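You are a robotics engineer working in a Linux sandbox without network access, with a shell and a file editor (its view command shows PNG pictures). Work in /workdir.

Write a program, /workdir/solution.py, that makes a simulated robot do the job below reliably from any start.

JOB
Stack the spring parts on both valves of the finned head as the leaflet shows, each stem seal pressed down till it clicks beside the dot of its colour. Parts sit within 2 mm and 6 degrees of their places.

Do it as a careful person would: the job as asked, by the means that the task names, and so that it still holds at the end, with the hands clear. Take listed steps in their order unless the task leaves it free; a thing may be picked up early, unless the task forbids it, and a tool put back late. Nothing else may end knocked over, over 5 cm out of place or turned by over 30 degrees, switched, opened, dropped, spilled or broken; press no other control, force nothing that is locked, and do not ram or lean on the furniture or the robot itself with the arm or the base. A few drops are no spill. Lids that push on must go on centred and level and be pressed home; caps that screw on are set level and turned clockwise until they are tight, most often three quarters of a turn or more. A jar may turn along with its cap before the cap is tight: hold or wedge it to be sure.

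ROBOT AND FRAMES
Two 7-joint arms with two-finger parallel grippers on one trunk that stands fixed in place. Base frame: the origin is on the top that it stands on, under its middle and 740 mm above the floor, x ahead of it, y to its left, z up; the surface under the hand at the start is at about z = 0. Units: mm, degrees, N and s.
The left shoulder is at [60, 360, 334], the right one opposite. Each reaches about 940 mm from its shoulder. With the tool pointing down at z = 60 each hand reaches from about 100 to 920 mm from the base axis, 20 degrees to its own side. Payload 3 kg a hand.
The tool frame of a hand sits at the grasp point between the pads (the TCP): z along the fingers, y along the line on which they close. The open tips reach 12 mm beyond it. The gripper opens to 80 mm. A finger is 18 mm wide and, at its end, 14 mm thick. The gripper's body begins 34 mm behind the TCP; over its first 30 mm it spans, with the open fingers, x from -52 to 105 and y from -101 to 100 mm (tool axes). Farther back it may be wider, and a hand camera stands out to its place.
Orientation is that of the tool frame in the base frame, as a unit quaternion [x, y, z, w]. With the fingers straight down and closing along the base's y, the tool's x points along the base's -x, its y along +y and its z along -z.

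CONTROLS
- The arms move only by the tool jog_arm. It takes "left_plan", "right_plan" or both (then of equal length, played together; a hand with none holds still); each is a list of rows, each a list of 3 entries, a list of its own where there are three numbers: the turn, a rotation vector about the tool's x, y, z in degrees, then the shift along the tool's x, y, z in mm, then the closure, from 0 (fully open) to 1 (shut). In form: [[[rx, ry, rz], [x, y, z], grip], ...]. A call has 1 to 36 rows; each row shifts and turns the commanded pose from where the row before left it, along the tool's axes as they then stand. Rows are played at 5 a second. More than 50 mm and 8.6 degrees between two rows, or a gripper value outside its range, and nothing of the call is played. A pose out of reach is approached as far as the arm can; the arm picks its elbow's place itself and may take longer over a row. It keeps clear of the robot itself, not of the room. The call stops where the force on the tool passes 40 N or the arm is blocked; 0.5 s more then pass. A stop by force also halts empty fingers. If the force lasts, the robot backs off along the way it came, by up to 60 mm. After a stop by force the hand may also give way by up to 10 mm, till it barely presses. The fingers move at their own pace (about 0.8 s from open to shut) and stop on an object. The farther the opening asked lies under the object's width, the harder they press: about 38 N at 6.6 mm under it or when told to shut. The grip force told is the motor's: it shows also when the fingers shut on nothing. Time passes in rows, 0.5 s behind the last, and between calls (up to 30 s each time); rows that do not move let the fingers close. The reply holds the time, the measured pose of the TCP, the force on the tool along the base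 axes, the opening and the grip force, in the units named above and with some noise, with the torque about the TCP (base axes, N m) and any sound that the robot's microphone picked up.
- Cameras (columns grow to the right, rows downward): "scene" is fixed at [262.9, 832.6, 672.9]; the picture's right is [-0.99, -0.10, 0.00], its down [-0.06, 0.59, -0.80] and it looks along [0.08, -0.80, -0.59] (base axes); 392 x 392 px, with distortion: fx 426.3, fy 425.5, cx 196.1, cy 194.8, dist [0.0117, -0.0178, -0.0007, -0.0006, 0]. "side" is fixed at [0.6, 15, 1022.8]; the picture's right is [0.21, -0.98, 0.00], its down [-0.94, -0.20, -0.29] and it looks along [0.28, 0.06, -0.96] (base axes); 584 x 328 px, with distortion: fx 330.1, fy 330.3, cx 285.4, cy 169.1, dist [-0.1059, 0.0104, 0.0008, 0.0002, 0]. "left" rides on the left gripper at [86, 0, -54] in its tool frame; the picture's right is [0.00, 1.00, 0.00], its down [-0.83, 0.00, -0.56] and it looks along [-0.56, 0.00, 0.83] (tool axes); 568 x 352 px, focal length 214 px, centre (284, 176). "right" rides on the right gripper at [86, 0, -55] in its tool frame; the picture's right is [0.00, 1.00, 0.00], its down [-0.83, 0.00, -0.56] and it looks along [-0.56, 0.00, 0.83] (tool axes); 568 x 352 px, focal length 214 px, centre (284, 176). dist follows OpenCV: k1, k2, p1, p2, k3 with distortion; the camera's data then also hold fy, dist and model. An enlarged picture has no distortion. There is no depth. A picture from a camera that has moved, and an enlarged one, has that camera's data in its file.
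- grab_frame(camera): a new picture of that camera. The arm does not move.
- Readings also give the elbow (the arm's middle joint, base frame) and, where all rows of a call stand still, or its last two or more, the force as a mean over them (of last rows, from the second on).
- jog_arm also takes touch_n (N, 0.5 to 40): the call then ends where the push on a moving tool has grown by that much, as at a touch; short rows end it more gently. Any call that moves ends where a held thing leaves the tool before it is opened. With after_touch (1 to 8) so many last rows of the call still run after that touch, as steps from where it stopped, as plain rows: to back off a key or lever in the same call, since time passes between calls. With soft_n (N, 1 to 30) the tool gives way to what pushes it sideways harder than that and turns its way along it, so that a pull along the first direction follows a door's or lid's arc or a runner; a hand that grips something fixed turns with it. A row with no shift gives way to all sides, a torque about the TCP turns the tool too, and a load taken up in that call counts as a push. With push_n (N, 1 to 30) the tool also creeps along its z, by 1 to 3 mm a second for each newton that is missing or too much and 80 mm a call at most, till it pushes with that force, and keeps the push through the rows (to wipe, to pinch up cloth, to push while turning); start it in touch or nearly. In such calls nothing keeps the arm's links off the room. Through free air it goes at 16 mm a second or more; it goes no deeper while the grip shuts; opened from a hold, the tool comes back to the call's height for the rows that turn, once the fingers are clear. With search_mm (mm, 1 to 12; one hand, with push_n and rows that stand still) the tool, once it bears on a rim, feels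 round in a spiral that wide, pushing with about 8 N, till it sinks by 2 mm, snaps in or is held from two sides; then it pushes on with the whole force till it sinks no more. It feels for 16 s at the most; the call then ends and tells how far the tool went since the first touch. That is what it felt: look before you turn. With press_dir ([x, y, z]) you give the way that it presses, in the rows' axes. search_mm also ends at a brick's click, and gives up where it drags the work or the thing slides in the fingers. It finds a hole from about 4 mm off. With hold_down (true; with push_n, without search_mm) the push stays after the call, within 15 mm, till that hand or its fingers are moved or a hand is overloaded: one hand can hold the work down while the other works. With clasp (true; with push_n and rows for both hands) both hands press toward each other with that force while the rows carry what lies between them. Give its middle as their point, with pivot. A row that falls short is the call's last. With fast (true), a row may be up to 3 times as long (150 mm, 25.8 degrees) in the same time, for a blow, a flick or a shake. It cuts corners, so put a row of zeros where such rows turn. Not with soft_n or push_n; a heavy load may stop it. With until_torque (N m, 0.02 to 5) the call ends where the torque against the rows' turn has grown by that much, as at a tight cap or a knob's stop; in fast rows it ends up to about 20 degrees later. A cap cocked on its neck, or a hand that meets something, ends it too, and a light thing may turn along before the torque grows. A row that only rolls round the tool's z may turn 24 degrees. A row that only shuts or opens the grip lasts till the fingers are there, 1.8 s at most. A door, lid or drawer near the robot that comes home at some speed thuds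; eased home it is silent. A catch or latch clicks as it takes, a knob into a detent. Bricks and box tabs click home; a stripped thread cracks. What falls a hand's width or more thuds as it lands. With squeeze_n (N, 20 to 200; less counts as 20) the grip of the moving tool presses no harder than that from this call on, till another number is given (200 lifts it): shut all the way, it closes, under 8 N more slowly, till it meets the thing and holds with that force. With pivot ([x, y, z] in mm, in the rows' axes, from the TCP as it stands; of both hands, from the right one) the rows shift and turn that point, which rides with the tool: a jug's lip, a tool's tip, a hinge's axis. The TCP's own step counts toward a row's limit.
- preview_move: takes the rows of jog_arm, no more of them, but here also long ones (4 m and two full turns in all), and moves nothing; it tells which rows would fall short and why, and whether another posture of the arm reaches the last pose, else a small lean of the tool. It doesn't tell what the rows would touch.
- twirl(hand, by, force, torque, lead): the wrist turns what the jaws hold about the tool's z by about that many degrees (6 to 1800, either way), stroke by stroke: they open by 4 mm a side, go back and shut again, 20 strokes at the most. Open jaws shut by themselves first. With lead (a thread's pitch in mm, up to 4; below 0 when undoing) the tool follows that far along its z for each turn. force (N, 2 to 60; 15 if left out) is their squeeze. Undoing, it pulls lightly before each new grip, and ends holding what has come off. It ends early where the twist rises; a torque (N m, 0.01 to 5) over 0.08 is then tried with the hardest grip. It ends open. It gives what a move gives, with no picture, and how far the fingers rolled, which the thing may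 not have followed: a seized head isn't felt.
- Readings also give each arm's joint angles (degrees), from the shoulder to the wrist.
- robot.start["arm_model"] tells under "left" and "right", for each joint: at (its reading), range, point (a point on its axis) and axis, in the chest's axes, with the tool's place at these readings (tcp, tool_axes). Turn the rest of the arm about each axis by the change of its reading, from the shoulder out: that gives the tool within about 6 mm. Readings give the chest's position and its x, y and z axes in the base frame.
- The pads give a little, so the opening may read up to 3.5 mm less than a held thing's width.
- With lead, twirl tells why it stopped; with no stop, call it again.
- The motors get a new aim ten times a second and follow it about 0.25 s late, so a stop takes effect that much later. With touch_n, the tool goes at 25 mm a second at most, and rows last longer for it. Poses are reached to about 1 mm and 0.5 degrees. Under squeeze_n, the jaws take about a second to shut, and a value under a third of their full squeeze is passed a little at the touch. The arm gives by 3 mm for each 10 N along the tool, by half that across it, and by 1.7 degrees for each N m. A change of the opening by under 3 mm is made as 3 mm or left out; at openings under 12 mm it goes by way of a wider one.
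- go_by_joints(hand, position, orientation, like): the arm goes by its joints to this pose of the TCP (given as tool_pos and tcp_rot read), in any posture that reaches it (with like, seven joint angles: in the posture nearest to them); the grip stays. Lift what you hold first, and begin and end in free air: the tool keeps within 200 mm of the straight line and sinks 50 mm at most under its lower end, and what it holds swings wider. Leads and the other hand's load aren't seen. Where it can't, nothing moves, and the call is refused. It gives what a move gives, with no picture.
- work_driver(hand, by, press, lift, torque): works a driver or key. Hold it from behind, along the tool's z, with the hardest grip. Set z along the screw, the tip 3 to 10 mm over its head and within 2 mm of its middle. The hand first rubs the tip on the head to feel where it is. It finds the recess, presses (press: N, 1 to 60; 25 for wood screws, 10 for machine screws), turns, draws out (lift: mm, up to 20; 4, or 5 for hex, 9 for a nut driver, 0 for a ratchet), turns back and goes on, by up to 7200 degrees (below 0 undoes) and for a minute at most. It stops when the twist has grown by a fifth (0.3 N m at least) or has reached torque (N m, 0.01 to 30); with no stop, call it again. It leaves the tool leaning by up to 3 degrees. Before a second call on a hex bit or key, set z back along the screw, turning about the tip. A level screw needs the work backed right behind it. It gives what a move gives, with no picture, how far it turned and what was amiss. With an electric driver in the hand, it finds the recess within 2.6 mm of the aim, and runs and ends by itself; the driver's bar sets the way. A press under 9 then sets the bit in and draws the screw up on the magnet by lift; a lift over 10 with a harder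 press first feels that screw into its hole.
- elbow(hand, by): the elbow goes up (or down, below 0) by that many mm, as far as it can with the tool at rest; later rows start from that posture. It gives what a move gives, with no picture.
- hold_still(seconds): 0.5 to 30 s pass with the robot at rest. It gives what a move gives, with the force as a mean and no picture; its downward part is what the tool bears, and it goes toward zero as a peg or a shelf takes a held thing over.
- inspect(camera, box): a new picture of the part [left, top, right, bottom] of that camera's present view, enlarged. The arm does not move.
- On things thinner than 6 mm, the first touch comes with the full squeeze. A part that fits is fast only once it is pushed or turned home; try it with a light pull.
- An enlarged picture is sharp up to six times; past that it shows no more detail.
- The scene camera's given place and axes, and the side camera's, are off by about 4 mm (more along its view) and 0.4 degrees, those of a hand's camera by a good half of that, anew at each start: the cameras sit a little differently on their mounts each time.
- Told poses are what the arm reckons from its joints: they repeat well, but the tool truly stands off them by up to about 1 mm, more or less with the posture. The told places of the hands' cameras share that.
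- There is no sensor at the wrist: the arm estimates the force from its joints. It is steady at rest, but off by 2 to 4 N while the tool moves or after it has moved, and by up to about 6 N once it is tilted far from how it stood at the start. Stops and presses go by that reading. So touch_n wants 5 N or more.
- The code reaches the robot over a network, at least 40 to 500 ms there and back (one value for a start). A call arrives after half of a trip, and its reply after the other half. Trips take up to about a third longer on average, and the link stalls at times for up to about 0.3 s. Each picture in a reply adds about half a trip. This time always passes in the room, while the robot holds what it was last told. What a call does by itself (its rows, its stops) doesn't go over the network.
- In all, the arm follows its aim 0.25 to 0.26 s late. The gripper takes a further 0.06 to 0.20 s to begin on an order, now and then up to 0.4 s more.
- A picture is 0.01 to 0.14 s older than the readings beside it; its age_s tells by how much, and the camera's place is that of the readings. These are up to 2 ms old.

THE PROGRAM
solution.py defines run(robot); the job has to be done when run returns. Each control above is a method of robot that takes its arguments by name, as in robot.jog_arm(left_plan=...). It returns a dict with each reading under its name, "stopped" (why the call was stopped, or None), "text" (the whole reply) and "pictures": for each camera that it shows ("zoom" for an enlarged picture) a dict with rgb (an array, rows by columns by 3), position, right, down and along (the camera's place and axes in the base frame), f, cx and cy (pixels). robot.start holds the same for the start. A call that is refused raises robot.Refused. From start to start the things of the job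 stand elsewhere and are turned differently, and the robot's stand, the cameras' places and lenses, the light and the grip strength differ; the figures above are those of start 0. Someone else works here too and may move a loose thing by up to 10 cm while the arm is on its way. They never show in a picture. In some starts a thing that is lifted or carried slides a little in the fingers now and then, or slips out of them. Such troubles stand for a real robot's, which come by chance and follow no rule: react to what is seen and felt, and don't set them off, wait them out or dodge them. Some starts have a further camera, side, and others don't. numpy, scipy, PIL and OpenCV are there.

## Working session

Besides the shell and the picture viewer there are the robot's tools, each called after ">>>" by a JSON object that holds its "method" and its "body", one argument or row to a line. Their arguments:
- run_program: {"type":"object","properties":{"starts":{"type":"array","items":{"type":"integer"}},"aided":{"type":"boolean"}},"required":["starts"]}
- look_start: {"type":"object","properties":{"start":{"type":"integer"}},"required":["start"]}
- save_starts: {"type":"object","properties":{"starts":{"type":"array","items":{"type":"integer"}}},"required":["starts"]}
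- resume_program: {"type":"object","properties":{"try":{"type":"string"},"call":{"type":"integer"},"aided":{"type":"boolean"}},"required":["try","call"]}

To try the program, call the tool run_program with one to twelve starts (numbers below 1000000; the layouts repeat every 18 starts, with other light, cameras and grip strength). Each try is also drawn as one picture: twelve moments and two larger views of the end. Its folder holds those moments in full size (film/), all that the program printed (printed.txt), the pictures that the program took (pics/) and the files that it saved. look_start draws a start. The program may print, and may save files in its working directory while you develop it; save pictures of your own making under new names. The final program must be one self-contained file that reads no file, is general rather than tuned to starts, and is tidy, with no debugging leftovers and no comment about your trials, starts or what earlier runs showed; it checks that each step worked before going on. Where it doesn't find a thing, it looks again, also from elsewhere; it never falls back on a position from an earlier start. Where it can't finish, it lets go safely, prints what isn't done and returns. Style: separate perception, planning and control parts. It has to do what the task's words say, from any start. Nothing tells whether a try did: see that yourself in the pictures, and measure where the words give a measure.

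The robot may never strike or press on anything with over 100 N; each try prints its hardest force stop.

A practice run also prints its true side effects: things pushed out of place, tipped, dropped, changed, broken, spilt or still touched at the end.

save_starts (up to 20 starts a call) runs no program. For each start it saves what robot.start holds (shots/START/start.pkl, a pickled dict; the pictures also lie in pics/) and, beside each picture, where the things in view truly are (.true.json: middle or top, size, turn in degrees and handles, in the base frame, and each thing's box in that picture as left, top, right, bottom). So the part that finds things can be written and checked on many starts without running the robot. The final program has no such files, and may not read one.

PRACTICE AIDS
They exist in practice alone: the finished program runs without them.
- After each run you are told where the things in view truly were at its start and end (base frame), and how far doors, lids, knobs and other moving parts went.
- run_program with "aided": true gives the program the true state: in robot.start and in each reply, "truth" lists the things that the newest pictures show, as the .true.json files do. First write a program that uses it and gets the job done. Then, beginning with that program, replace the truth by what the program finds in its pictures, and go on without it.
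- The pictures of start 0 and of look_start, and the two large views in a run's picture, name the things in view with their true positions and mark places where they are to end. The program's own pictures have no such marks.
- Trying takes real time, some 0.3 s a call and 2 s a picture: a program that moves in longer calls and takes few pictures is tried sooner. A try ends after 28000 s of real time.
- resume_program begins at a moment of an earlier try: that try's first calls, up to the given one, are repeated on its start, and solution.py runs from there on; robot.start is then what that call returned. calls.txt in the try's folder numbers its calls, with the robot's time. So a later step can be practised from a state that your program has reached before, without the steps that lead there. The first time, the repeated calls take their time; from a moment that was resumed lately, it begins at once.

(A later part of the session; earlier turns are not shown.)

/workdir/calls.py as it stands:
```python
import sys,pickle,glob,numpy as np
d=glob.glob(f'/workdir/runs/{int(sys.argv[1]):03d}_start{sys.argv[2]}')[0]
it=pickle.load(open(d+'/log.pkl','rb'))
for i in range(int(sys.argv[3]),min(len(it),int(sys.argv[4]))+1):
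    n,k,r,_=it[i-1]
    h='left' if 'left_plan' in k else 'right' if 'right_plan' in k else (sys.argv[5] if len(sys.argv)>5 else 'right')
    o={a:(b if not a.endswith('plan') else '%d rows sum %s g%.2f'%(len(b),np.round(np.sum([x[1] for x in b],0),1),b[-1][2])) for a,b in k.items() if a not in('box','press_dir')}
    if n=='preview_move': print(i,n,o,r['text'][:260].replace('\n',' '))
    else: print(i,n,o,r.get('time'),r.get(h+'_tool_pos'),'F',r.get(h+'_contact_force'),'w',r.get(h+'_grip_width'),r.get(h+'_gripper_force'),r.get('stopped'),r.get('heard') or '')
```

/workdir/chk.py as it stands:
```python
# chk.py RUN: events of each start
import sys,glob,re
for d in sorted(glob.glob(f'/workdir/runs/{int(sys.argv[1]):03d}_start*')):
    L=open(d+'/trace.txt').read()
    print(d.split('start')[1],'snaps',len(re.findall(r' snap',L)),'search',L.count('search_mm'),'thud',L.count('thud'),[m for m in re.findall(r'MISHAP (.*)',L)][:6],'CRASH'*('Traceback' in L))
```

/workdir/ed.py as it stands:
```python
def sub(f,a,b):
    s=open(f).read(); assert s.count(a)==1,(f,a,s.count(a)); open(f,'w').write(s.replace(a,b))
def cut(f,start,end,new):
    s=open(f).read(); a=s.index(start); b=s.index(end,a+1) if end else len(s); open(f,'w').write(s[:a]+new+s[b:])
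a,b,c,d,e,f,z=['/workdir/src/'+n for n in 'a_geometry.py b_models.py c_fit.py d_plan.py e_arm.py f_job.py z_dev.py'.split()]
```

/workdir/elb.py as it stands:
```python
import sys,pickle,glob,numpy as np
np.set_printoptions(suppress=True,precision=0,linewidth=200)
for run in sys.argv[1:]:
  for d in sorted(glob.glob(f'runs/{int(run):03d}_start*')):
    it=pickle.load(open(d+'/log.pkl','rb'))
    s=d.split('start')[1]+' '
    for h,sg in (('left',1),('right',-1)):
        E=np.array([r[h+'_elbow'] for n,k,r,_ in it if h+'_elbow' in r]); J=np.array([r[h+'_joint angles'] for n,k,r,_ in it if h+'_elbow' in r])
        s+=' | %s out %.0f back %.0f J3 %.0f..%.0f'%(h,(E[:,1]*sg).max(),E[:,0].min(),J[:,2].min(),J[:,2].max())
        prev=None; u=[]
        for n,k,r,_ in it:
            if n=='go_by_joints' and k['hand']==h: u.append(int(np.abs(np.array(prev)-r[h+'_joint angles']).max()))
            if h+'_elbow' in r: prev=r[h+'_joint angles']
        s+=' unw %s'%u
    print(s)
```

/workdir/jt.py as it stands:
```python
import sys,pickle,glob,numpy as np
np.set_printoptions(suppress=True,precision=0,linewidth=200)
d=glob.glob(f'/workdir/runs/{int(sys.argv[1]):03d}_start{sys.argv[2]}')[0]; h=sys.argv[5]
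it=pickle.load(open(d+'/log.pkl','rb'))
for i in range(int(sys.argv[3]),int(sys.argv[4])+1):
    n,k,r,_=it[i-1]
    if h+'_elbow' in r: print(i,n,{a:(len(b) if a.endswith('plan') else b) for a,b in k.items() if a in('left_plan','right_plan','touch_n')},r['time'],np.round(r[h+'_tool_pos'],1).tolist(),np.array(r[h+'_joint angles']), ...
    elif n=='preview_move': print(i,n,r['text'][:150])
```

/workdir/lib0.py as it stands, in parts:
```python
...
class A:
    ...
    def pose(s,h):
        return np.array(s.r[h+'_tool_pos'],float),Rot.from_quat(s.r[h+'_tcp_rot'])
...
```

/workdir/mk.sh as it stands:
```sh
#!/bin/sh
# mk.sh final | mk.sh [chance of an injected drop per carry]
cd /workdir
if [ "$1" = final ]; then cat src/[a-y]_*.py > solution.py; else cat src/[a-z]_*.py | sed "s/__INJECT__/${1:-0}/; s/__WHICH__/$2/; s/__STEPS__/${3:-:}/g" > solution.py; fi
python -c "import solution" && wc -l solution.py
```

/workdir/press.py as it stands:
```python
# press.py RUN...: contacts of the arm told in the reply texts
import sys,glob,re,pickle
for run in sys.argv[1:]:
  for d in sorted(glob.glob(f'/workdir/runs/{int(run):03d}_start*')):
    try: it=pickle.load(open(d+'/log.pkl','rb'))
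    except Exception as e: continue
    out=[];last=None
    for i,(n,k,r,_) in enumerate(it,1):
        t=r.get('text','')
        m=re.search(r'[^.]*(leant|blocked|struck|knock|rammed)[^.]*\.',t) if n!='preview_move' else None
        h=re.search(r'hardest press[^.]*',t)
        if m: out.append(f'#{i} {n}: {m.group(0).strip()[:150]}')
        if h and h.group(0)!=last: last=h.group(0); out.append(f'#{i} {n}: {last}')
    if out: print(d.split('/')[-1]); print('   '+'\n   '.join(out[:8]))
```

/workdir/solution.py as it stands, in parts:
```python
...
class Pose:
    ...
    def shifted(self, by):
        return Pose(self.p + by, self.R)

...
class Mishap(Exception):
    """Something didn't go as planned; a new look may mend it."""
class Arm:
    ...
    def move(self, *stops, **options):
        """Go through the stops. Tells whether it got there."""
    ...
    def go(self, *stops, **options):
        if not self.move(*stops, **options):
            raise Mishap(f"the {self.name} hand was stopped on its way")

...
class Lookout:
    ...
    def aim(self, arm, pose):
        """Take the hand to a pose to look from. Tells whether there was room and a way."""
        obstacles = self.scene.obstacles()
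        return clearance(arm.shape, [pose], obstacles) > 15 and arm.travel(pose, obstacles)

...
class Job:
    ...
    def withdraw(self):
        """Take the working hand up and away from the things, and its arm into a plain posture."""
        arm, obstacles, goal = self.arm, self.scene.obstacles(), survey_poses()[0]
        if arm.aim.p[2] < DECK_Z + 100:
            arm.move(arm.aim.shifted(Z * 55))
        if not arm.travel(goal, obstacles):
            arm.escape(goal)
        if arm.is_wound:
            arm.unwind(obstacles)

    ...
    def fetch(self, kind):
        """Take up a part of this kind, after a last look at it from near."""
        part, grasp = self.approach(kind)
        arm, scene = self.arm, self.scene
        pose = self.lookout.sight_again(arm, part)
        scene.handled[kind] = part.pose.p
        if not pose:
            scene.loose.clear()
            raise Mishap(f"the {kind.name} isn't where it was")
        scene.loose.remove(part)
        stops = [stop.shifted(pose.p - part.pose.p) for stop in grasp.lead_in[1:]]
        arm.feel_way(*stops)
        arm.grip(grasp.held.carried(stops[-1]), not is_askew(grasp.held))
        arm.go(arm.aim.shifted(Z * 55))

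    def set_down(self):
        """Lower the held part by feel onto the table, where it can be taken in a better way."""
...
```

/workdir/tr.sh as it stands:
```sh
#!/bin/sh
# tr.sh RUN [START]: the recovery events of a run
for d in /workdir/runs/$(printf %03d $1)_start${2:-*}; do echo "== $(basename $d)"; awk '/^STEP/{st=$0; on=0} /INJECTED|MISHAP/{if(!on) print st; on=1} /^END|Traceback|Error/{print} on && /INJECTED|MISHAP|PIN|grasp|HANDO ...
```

>>> {"method": "run_program", "body": {
  "starts": [135,107,108,109,110,114,124,133]
}}

```text
start 135: the program ran to its end; ended at 526 s after 461 calls; force stops 2, the hardest at 52 N; side effects: none; picture: runs/045_start135/film.png
truly, at the start (base frame, mm): finned head middle [171.0, -98.0, 54.0], turned -166.0 degrees; spring seat middle [222.0, 55.0, 16.0], turned -90.0 degrees; inner spring middle [225.0, -312.0, 23.0], turned -101.0 degrees; outer spring middle [212.0, -381.0, 25.0], turned -101.0 degrees; spring retainer middle [222.0, 165.0, 16.0], turned -90.0 degrees; spring seat middle [278.0, 55.0, 16.0], turned -90.0 degrees; inner spring middle [280.0, -323.0, 23.0], turned -101.0 degrees; outer spring middle [267.0, -392.0, 25.0], turned -101.0 degrees; spring retainer middle [278.0, 165.0, 16.0], turned -90.0 degrees; red stem seal middle [278.0, 110.0, 11.0], turned -90.0 degrees; spring leaflet middle [541.0, -98.0, 133.0], turned -86.0 degrees; seal tray middle [250.0, 110.0, 9.0], turned -90.0 degrees; spring tray middle [246.0, -352.0, 8.0], turned -101.0 degrees
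truly, at the end (base frame, mm): finned head middle [172.0, -99.0, 54.0], turned -166.0 degrees; spring seat middle [144.0, -106.0, 61.0], turned -120.0 degrees; inner spring middle [144.0, -106.0, 81.0], turned -148.0 degrees; outer spring middle [144.0, -106.0, 81.0], turned 3.0 degrees; spring retainer middle [144.0, -106.0, 99.0], turned -91.0 degrees; spring seat middle [200.0, -92.0, 61.0], turned -90.0 degrees; inner spring middle [200.0, -92.0, 81.0], turned -131.0 degrees; outer spring middle [200.0, -92.0, 81.0], turned -146.0 degrees; spring retainer middle [200.0, -92.0, 99.0], turned -90.0 degrees; green stem seal middle [200.0, -92.0, 71.0], turned -91.0 degrees; seal tray middle [250.0, 110.0, 9.0], turned -90.0 degrees; spring leaflet middle [541.0, -98.0, 133.0], turned -86.0 degrees
Looking again: the left hand was stopped on its way

start 107: the program ran to its end; ended at 675 s after 493 calls; force stops 1, the hardest at 40 N; side effects: none; picture: runs/045_start107/film.png
truly, at the start (base frame, mm): finned head middle [263.0, -110.0, 54.0], turned 152.0 degrees; spring seat middle [222.0, 55.0, 16.0], turned -90.0 degrees; inner spring middle [238.0, -325.0, 23.0], turned -68.0 degrees; outer spring middle [264.0, -390.0, 25.0], turned -68.0 degrees; spring retainer middle [222.0, 165.0, 16.0], turned -90.0 degrees; spring seat middle [278.0, 55.0, 16.0], turned -90.0 degrees; inner spring middle [290.0, -304.0, 23.0], turned -68.0 degrees; outer spring middle [316.0, -369.0, 25.0], turned -68.0 degrees; spring retainer middle [278.0, 165.0, 16.0], turned -90.0 degrees; green stem seal middle [222.0, 110.0, 11.0], turned -90.0 degrees; red stem seal middle [278.0, 110.0, 11.0], turned -90.0 degrees; spring leaflet middle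 [495.0, -97.0, 133.0], turned -87.0 degrees; spring tray middle [277.0, -347.0, 8.0], turned -68.0 degrees; seal tray middle [250.0, 110.0, 9.0], turned -90.0 degrees
truly, at the end (base frame, mm): finned head middle [262.0, -111.0, 54.0], turned 152.0 degrees; spring seat middle [288.0, -124.0, 61.0], turned -105.0 degrees; inner spring middle [287.0, -124.0, 81.0], turned -99.0 degrees; outer spring middle [287.0, -124.0, 81.0], turned -99.0 degrees; spring retainer middle [287.0, -124.0, 99.0], turned -90.0 degrees; spring seat middle [236.0, -97.0, 61.0], turned -105.0 degrees; inner spring middle [236.0, -97.0, 81.0], turned -69.0 degrees; outer spring middle [236.0, -97.0, 81.0], turned -99.0 degrees; spring retainer middle [236.0, -97.0, 99.0], turned -90.0 degrees; green stem seal middle [288.0, -124.0, 71.0], turned -85.0 degrees; red stem seal middle [236.0, -97.0, 71.0], turned -88.0 degrees; spring leaflet middle [495.0, -97.0, 133.0], turned -87.0 degrees; seal tray middle [250.0, 110.0, 9.0], turned -90.0 degrees

start 108: the program ran to its end; ended at 627 s after 404 calls; force stops 0; side effects: none; picture: runs/045_start108/film.png
truly, at the start (base frame, mm): finned head middle [193.0, 26.0, 54.0], turned 162.0 degrees; spring seat middle [222.0, 205.0, 16.0], turned -90.0 degrees; inner spring middle [229.0, -141.0, 23.0], turned -98.0 degrees; outer spring middle [220.0, -210.0, 25.0], turned -98.0 degrees; spring retainer middle [222.0, 315.0, 16.0], turned -90.0 degrees; spring seat middle [278.0, 205.0, 16.0], turned -90.0 degrees; inner spring middle [285.0, -149.0, 23.0], turned -98.0 degrees; outer spring middle [275.0, -218.0, 25.0], turned -98.0 degrees; spring retainer middle [278.0, 315.0, 16.0], turned -90.0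 degrees; green stem seal middle [222.0, 260.0, 11.0], turned -90.0 degrees; red stem seal middle [278.0, 260.0, 11.0], turned -90.0 degrees; spring leaflet middle [516.0, 94.0, 133.0], turned -73.0 degrees; seal tray middle [250.0, 260.0, 9.0], turned -90.0 degrees; spring tray middle [252.0, -179.0, 8.0], turned -98.0 degrees
truly, at the end (base frame, mm): finned head middle [193.0, 26.0, 54.0], turned 162.0 degrees; spring seat middle [165.0, 35.0, 61.0], turned -105.0 degrees; inner spring middle [165.0, 35.0, 81.0], turned -67.0 degrees; outer spring middle [165.0, 35.0, 81.0], turned -38.0 degrees; spring retainer middle [165.0, 35.0, 99.0], turned -75.0 degrees; spring seat middle [220.0, 17.0, 61.0], turned -105.0 degrees; inner spring middle [220.0, 17.0, 81.0], turned -68.0 degrees; outer spring middle [220.0, 17.0, 81.0], turned -143.0 degrees; spring retainer middle [220.0, 17.0, 99.0], turned -90.0 degrees; green stem seal middle [220.0, 17.0, 71.0], turned -76.0 degrees; red stem seal middle [165.0, 34.0, 71.0], turned -14.0 degrees; spring leaflet middle [516.0, 94.0, 133.0], turned -73.0 degrees; spring tray middle [252.0, -179.0, 8.0], turned -98.0 degrees; seal tray middle [250.0, 261.0, 9.0], turned -90.0 degrees

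start 109: the program ran to its end; ended at 597 s after 386 calls; force stops 0; side effects: none; picture: runs/045_start109/film.png
truly, at the start (base frame, mm): finned head middle [283.0, -3.0, 54.0], turned 54.0 degrees; spring seat middle [272.0, 155.0, 16.0], turned -90.0 degrees; inner spring middle [259.0, -225.0, 23.0], turned -93.0 degrees; outer spring middle [255.0, -295.0, 25.0], turned -93.0 degrees; spring retainer middle [272.0, 265.0, 16.0], turned -90.0 degrees; spring seat middle [328.0, 155.0, 16.0], turned -90.0 degrees; inner spring middle [315.0, -228.0, 23.0], turned -93.0 degrees; outer spring middle [311.0, -298.0, 25.0], turned -93.0 degrees; spring retainer middle [328.0, 265.0, 16.0], turned -90.0 degrees; green stem seal middle [272.0, 210.0, 11.0], turned -90.0 degrees; red stem seal middle [328.0, 210.0, 11.0], turned -90.0 degrees; spring leaflet middle [556.0, -33.0, 133.0], turned -75.0 degrees; spring tray middle [285.0, -262.0, 8.0], turned -93.0 degrees
truly, at the end (base frame, mm): finned head middle [283.0, -3.0, 54.0], turned 54.0 degrees; spring seat middle [299.0, 21.0, 61.0], turned -45.0 degrees; inner spring middle [300.0, 21.0, 81.0], turned -92.0 degrees; outer spring middle [300.0, 21.0, 81.0], turned -63.0 degrees; spring retainer middle [300.0, 20.0, 99.0], turned -91.0 degrees; spring seat middle [266.0, -26.0, 61.0], turned -14.0 degrees; inner spring middle [266.0, -27.0, 81.0], turned -62.0 degrees; outer spring middle [267.0, -26.0, 81.0], turned -64.0 degrees; spring retainer middle [266.0, -26.0, 99.0], turned -90.0 degrees; green stem seal middle [266.0, -27.0, 71.0], turned -84.0 degrees; red stem seal middle [300.0, 21.0, 71.0], turned -91.0 degrees; spring leaflet middle [556.0, -33.0, 133.0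], turned -75.0 degrees; seal tray middle [299.0, 210.0, 9.0], turned -90.0 degrees; spring tray middle [285.0, -262.0, 8.0], turned -93.0 degrees

start 110: the program ran to its end; ended at 538 s after 384 calls; force stops 0; side effects: none; picture: runs/045_start110/film.png
truly, at the start (base frame, mm): finned head middle [314.0, 0.0, 54.0], turned -151.0 degrees; spring seat middle [272.0, 155.0, 16.0], turned -90.0 degrees; inner spring middle [270.0, -237.0, 23.0], turned -80.0 degrees; outer spring middle [282.0, -306.0, 25.0], turned -80.0 degrees; spring retainer middle [272.0, 265.0, 16.0], turned -90.0 degrees; spring seat middle [328.0, 155.0, 16.0], turned -90.0 degrees; inner spring middle [325.0, -227.0, 23.0], turned -80.0 degrees; outer spring middle [337.0, -296.0, 25.0], turned -80.0 degrees; spring retainer middle [328.0, 265.0, 16.0], turned -90.0 degrees; spring leaflet middle [548.0, -49.0, 133.0], turned -88.0 degrees; seal tray middle [300.0, 210.0, 9.0], turned -90.0 degrees
truly, at the end (base frame, mm): finned head middle [314.0, 0.0, 54.0], turned -151.0 degrees; spring seat middle [339.0, 14.0, 61.0], turned -75.0 degrees; inner spring middle [339.0, 14.0, 81.0], turned -109.0 degrees; outer spring middle [339.0, 14.0, 81.0], turned -124.0 degrees; spring retainer middle [339.0, 14.0, 99.0], turned -90.0 degrees; spring seat middle [288.0, -14.0, 61.0], turned -74.0 degrees; inner spring middle [288.0, -14.0, 81.0], turned -95.0 degrees; outer spring middle [288.0, -14.0, 81.0], turned -80.0 degrees; spring retainer middle [288.0, -13.0, 99.0], turned -90.0 degrees; green stem seal middle [339.0, 14.0, 71.0], turned -75.0 degrees; red stem seal middle [288.0, -14.0, 71.0], turned -75.0 degrees; spring leaflet middle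 [548.0, -49.0, 133.0], turned -88.0 degrees; seal tray middle [299.0, 207.0, 9.0], turned -90.0 degrees; spring tray middle [304.0, -267.0, 8.0], turned -80.0 degrees

start 114: the program ran to its end; ended at 578 s after 425 calls; force stops 0; side effects: none; picture: runs/045_start114/film.png
truly, at the start (base frame, mm): finned head middle [309.0, -42.0, 54.0], turned 90.0 degrees; spring seat middle [222.0, 105.0, 16.0], turned -90.0 degrees; inner spring middle [229.0, -308.0, 23.0], turned -55.0 degrees; outer spring middle [270.0, -365.0, 25.0], turned -55.0 degrees; spring retainer middle [222.0, 215.0, 16.0], turned -90.0 degrees; spring seat middle [278.0, 105.0, 16.0], turned -90.0 degrees; inner spring middle [275.0, -275.0, 23.0], turned -55.0 degrees; outer spring middle [316.0, -333.0, 25.0], turned -55.0 degrees; spring retainer middle [278.0, 215.0, 16.0], turned -90.0 degrees; green stem seal middle [222.0, 160.0, 11.0], turned -90.0 degrees; red stem seal middle [278.0, 160.0, 11.0], turned -90.0 degrees; spring leaflet middle [536.0, -36.0, 133.0], turned -100.0 degrees; seal tray middle [250.0, 160.0, 9.0], turned -90.0 degrees; spring tray middle [272.0, -320.0, 8.0], turned -55.0 degrees
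truly, at the end (base frame, mm): finned head middle [308.0, -42.0, 54.0], turned 90.0 degrees; spring seat middle [308.0, -71.0, 61.0], turned -150.0 degrees; inner spring middle [308.0, -70.0, 81.0], turned -85.0 degrees; outer spring middle [308.0, -71.0, 81.0], turned -10.0 degrees; spring retainer middle [308.0, -71.0, 99.0], turned -89.0 degrees; spring seat middle [309.0, -13.0, 61.0], turned -121.0 degrees; inner spring middle [309.0, -13.0, 81.0], turned -54.0 degrees; outer spring middle [308.0, -13.0, 81.0], turned -85.0 degrees; spring retainer middle [309.0, -13.0, 99.0], turned -89.0 degrees; green stem seal middle [308.0, -71.0, 71.0], turned -90.0 degrees; red stem seal middle [308.0, -13.0, 71.0], turned -31.0 degrees; spring leaflet middle [536.0, -36.0, 133.0], turned -100.0 degrees; seal tray middle [250.0, 161.0, 9.0], turned -90.0 degrees
Looking again: the red stem seal slipped out of the fingers

start 124: the program ran to its end; ended at 494 s after 403 calls; force stops 0; side effects: none; picture: runs/045_start124/film.png
truly, at the start (base frame, mm): finned head middle [335.0, -38.0, 54.0], turned -170.0 degrees; spring seat middle [278.0, 148.0, 16.0], turned -80.0 degrees; inner spring middle [275.0, -236.0, 23.0], turned -69.0 degrees; outer spring middle [300.0, -301.0, 25.0], turned -69.0 degrees; spring retainer middle [258.0, 256.0, 16.0], turned -80.0 degrees; spring seat middle [333.0, 158.0, 16.0], turned -80.0 degrees; inner spring middle [327.0, -215.0, 23.0], turned -69.0 degrees; outer spring middle [352.0, -280.0, 25.0], turned -69.0 degrees; spring retainer middle [313.0, 266.0, 16.0], turned -80.0 degrees; green stem seal middle [268.0, 202.0, 11.0], turned -80.0 degrees; red stem seal middle [323.0, 212.0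, 11.0], turned -80.0 degrees; spring leaflet middle [572.0, 51.0, 133.0], turned -89.0 degrees; seal tray middle [296.0, 207.0, 9.0], turned -80.0 degrees; spring tray middle [313.0, -258.0, 8.0], turned -69.0 degrees
truly, at the end (base frame, mm): finned head middle [335.0, -38.0, 54.0], turned -170.0 degrees; spring seat middle [306.0, -43.0, 61.0], turned -78.0 degrees; inner spring middle [363.0, -33.0, 81.0], turned -37.0 degrees; outer spring middle [363.0, -33.0, 81.0], turned -114.0 degrees; spring retainer middle [306.0, -43.0, 99.0], turned -79.0 degrees; spring seat middle [363.0, -33.0, 61.0], turned -79.0 degrees; inner spring middle [306.0, -43.0, 81.0], turned -38.0 degrees; outer spring middle [306.0, -43.0, 81.0], turned -8.0 degrees; spring retainer middle [363.0, -33.0, 99.0], turned -78.0 degrees; green stem seal middle [363.0, -33.0, 71.0], turned -81.0 degrees; red stem seal middle [306.0, -43.0, 71.0], turned -78.0 degrees; spring leaflet middle [572.0, 51.0, 133.0], turned -89.0 degrees; seal tray middle [296.0, 208.0, 9.0], turned -80.0 degrees; spring tray middle [314.0, -258.0, 8.0], turned -69.0 degrees

start 133: the program ran to its end; ended at 494 s after 392 calls; force stops 0; side effects: none; picture: runs/045_start133/film.png
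truly, at the start (base frame, mm): finned head middle [282.0, -105.0, 54.0], turned 3.0 degrees; spring seat middle [272.0, 55.0, 16.0], turned -90.0 degrees; inner spring middle [260.0, -274.0, 23.0], turned -94.0 degrees; outer spring middle [255.0, -344.0, 25.0], turned -94.0 degrees; spring retainer middle [272.0, 165.0, 16.0], turned -90.0 degrees; spring seat middle [328.0, 55.0, 16.0], turned -90.0 degrees; inner spring middle [316.0, -278.0, 23.0], turned -94.0 degrees; outer spring middle [311.0, -348.0, 25.0], turned -94.0 degrees; spring retainer middle [328.0, 165.0, 16.0], turned -90.0 degrees; green stem seal middle [272.0, 110.0, 11.0], turned -90.0 degrees; red stem seal middle [328.0, 110.0, 11.0], turned -90.0 degrees; spring leaflet middle [521.0, -174.0, 133.0], turned -83.0 degrees; spring tray middle [286.0, -311.0, 8.0], turned -94.0 degrees; seal tray middle [300.0, 110.0, 9.0], turned -90.0 degrees
truly, at the end (base frame, mm): finned head middle [282.0, -104.0, 54.0], turned 3.0 degrees; spring seat middle [311.0, -103.0, 61.0], turned 180.0 degrees; inner spring middle [310.0, -103.0, 81.0], turned -94.0 degrees; outer spring middle [311.0, -102.0, 81.0], turned -95.0 degrees; spring retainer middle [311.0, -103.0, 99.0], turned -91.0 degrees; spring seat middle [253.0, -106.0, 61.0], turned -150.0 degrees; inner spring middle [252.0, -106.0, 81.0], turned -95.0 degrees; outer spring middle [253.0, -106.0, 81.0], turned -95.0 degrees; spring retainer middle [253.0, -106.0, 99.0], turned -94.0 degrees; green stem seal middle [253.0, -106.0, 71.0], turned -90.0 degrees; red stem seal middle [311.0, -103.0, 71.0], turned -91.0 degrees; seal tray middle [300.0, 110.0, 9.0], turned -90.0 degrees; spring leaflet middle [521.0, -174.0, 133.0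], turned -83.0 degrees
```

```bash
cd /workdir && python press.py 45; python elb.py 45; python chk.py 45; grep -i "unw\|escap" runs/045*/trace.txt; grep -n "passed its" runs/045*/trace.txt | cut -c1-200; ./tr.sh 45 135 | head
```

```text
107  | left out 473 back -21 J3 -32..119 unw [] | right out 489 back -130 J3 -6..115 unw []
108  | left out 443 back -133 J3 -8..63 unw [] | right out 472 back -39 J3 -17..126 unw []
109  | left out 426 back -41 J3 -24..34 unw [] | right out 385 back -83 J3 -9..68 unw []
110  | left out 424 back -39 J3 -24..32 unw [] | right out 429 back -19 J3 -25..33 unw []
114  | left out 504 back -53 J3 -41..79 unw [] | right out 402 back -92 J3 -8..62 unw []
124  | left out 534 back -37 J3 -38..31 unw [] | right out 442 back -14 J3 -28..28 unw []
133  | left out 451 back -77 J3 -31..62 unw [] | right out 475 back -100 J3 -10..52 unw []
135  | left out 471 back -23 J3 -36..118 unw [] | right out 539 back -210 J3 -65..134 unw []
107 snaps 2 search 0 thud 0 [] 
108 snaps 2 search 0 thud 0 [] 
109 snaps 2 search 0 thud 0 [] 
110 snaps 2 search 0 thud 0 [] 
114 snaps 2 search 0 thud 0 ['#153 the red stem seal slipped out of the fingers'] 
124 snaps 2 search 0 thud 0 [] 
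133 snaps 2 search 0 thud 0 [] 
135 snaps 2 search 0 thud 0 ['#311 the left hand was stopped on its way'] 
runs/045_start107/trace.txt: UNWIND #412 left [-54.5  42.1 118.9 131.3 -23.2  77.9  79.4]
runs/045_start107/trace.txt: unwound #424 [ 41.1 -17.6  10.8 131.8  14.3  74.8  45.9]
runs/045_start108/trace.txt: UNWIND #392 right [-65.8  31.3 126.2 131.8 -12.7  74.4  70.1]
runs/045_start108/trace.txt: unwound #404 [ 40.  -17.5  11.8 131.7  14.6  74.8  45.6]
runs/045_start135/trace.txt: UNWIND #321 left [-52.8  43.  117.8 130.4 -24.2  78.8  80.2]
runs/045_start135/trace.txt: unwound #333 [ 52.5 -17.1   0.3 131.9  11.3  73.7  48.6]
runs/045_start135/trace.txt: UNWIND #383 left [-52.3  43.8 117.6 130.6 -24.8  79.   80.6]
runs/045_start135/trace.txt: unwound #393 [ 39.8 -17.1  11.9 131.2  15.   75.3  45.6]
runs/045_start107/trace.txt:71:    #191 right {'push_n': 25} [288.9, -123.5, 77.8] F [-0.5, -1.9, 3.0] w 14.0 32.0 snap the force on the tool passed its limit at 40 N (the readings
runs/045_start135/trace.txt:77:    #195 right {'push_n': 25} [199.4, -92.2, 78.3] F [-3.0, -4.5, 2.5] w 14.2 27.1 snap the force on the tool passed its limit at 52 N (the readings
runs/045_start135/trace.txt:78:    #196 right {} [199.3, -92.2, 78.2] F [-2.3, -0.2, -1.4] w 18.1 0.1  the force on the tool passed its limit at 40 N (the readings
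== 045_start135
STEP outer red #269 t [314.3]
!! MISHAP #311 the left hand was stopped on its way
 #345 held s 0.72 [ 0.67 0.45 11.55] tilt [-0.2 7.99] kept [ 0.67 0.45 11.55]
 #349 left {'touch_n': 14} [143.1, -104.9, 92.2] F [-0.4, -0.6, 1.5] w 28.9 26.9 
END real 516 s cpu 63 s #461
```

```bash
cd /workdir && python jt.py 45 135 303 312 left | cut -c1-260;  python jt.py 45 135 192 199 right | cut -c1-260; python calls.py 45 135 192 199 right | cut -c1-250
```

```text
303 jog_arm {'left_plan': 5, 'touch_n': 8} 333.6 [213.4, -379.6, 36.8] [ 39.  84.  66.  68. -68.  66. -50.] [258. 101. 337.]  []
304 jog_arm {'left_plan': 2} 334.7 [213.1, -379.5, 36.7] [ 39.  83.  66.  68. -68.  66. -49.] [258. 100. 337.]  []
305 hold_still {} 335.9 [213.1, -379.5, 36.7] [ 39.  83.  66.  68. -68.  66. -49.] [258. 101. 337.]  []
306 jog_arm {'left_plan': 3} 337.1 [213.1, -379.9, 80.2] [ 38.  80.  68.  70. -66.  68. -49.] [262. 105. 361.]  []
307 hold_still {} 338.2 [213.2, -379.9, 80.1] [ 38.  80.  68.  70. -66.  68. -49.] [262. 105. 361.]  []
308 jog_arm {'left_plan': 1} 339.0 [213.2, -379.9, 80.1] [ 38.  80.  68.  70. -66.  68. -49.] [262. 105. 361.]  []
309 hold_still {} 340.1 [213.2, -379.9, 80.1] [ 38.  80.  68.  70. -66.  68. -49.] [262. 105. 361.]  []
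310 jog_arm {'left_plan': 1} 340.9 [213.2, -379.9, 80.1] [ 38.  80.  68.  70. -66.  68. -49.] [262. 105. 361.]  []
311 hold_still {} 342.1 [213.2, -379.9, 80.1] [ 38.  80.  68.  70. -66.  68. -49.] [262. 105. 361.]  []
312 jog_arm {'left_plan': 3} 342.8 [213.2, -379.9, 80.1] [ 38.  80.  68.  70. -66.  68. -49.] [262. 105. 361.]  []
192 jog_arm {'right_plan': 1} 218.9 [199.1, -91.3, 116.2] [  8. -24.  70. 170.  53.  29.  57.] [ -54. -297.  634.]  []
193 jog_arm {'right_plan': 2, 'touch_n': 14} 220.0 [199.2, -91.6, 111.5] [  6. -23.  72. 170.  52.  28.  58.] [ -47. -293.  635.] stopped in row 1 (right hand): the force on the tool changed by as much as was asked; the commanded pose now l 
194 jog_arm {'right_plan': 2, 'touch_n': 14} 222.0 [199.2, -91.6, 83.5] [ -9. -11.  85. 170.  45.  15.  62.] [  21. -270.  646.] stopped in row 2 (right hand): the force on the tool changed by as much as was asked; the commanded pose now l 
195 jog_arm {'right_plan': 12} 223.1 [199.4, -92.2, 78.3] [-16.  -9.  91. 170.  41.  13.  64.] [  35. -267.  646.] stopped in row 3 (right hand): the force on the tool passed its limit at 52 N (the readings are from after the 
196 jog_arm {'right_plan': 2} 224.8 [199.3, -92.2, 78.2] [-16.  -9.  92. 170.  41.  13.  64.] [  35. -267.  646.] stopped in row 1 (right hand): the force on the tool passed its limit at 40 N (the readings are from after the 
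197 jog_arm {'right_plan': 2} 226.2 [199.8, -91.9, 158.2] [ 15. -37.  60. 170.  49.  43.  59.] [-110. -332.  611.]  []
198 hold_still {} 227.4 [199.7, -92.7, 158.2] [ 15. -37.  60. 170.  50.  43.  59.] [-111. -332.  611.]  []
192 jog_arm {'right_plan': '1 rows sum [-0.1 -0.2  1.3] g1.00'} 218.9 [199.1, -91.3, 116.2] F [-0.8, 1.3, 0.5] w 14.2 26.7 None 
193 jog_arm {'right_plan': '2 rows sum [ 0.  0. 38.] g1.00', 'touch_n': 14} 220.0 [199.2, -91.6, 111.5] F [-1.9, -0.9, -2.1] w 14.2 27.0 stopped in row 1 (right hand): the force on the tool changed by as much as was asked; the commanded pose now lies
194 jog_arm {'right_plan': '2 rows sum [-0.1  0.2 33.4] g1.00', 'touch_n': 14} 222.0 [199.2, -91.6, 83.5] F [-1.8, 0.7, -0.9] w 14.2 27.3 stopped in row 2 (right hand): the force on the tool changed by as much as was asked; the commanded pose now lie
195 jog_arm {'right_plan': '12 rows sum [0. 0. 0.] g1.00', 'push_n': 25} 223.1 [199.4, -92.2, 78.3] F [-3.0, -4.5, 2.5] w 14.2 27.1 stopped in row 3 (right hand): the force on the tool passed its limit at 52 N (the readings are from after the stop); 
196 jog_arm {'right_plan': '2 rows sum [0. 0. 0.] g0.71'} 224.8 [199.3, -92.2, 78.2] F [-2.3, -0.2, -1.4] w 18.1 0.1 stopped in row 1 (right hand): the force on the tool passed its limit at 40 N (the readings are from after the stop); the commanded p
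197 jog_arm {'right_plan': '2 rows sum [ -0.5  -0.5 -79.8] g0.71'} 226.2 [199.8, -91.9, 158.2] F [-0.3, 1.4, -0.9] w 23.2 0.0 None 
198 hold_still {'seconds': 0.6} 227.4 [199.7, -92.7, 158.2] F [0.1, 1.2, -1.0] w 23.2 0.0 None 
199 inspect {'camera': 'right'} None None F None w None None None 
```

```bash
cd /workdir && python - <<'E'
from ed import *
sub(f,'''        arm.go(arm.aim.shifted(Z * 55))

    def set_down''','''        arm.move(arm.aim.shifted(Z * 55))
        if arm.pose.p[2] < stops[-1].p[2] + 30:
            raise Mishap(f"the {kind.name} can't be lifted")

    def set_down''')
E
./mk.sh 0.45 ""; grep -n "_INJECT=" solution.py | cut -c1-120
```

```text
2043 solution.py
2007:_INJECT=0.45; _WHICH=''; _N=len(STEPS[:]); STEPS=STEPS[STEPS.index(STEPS[:][0]):]
```

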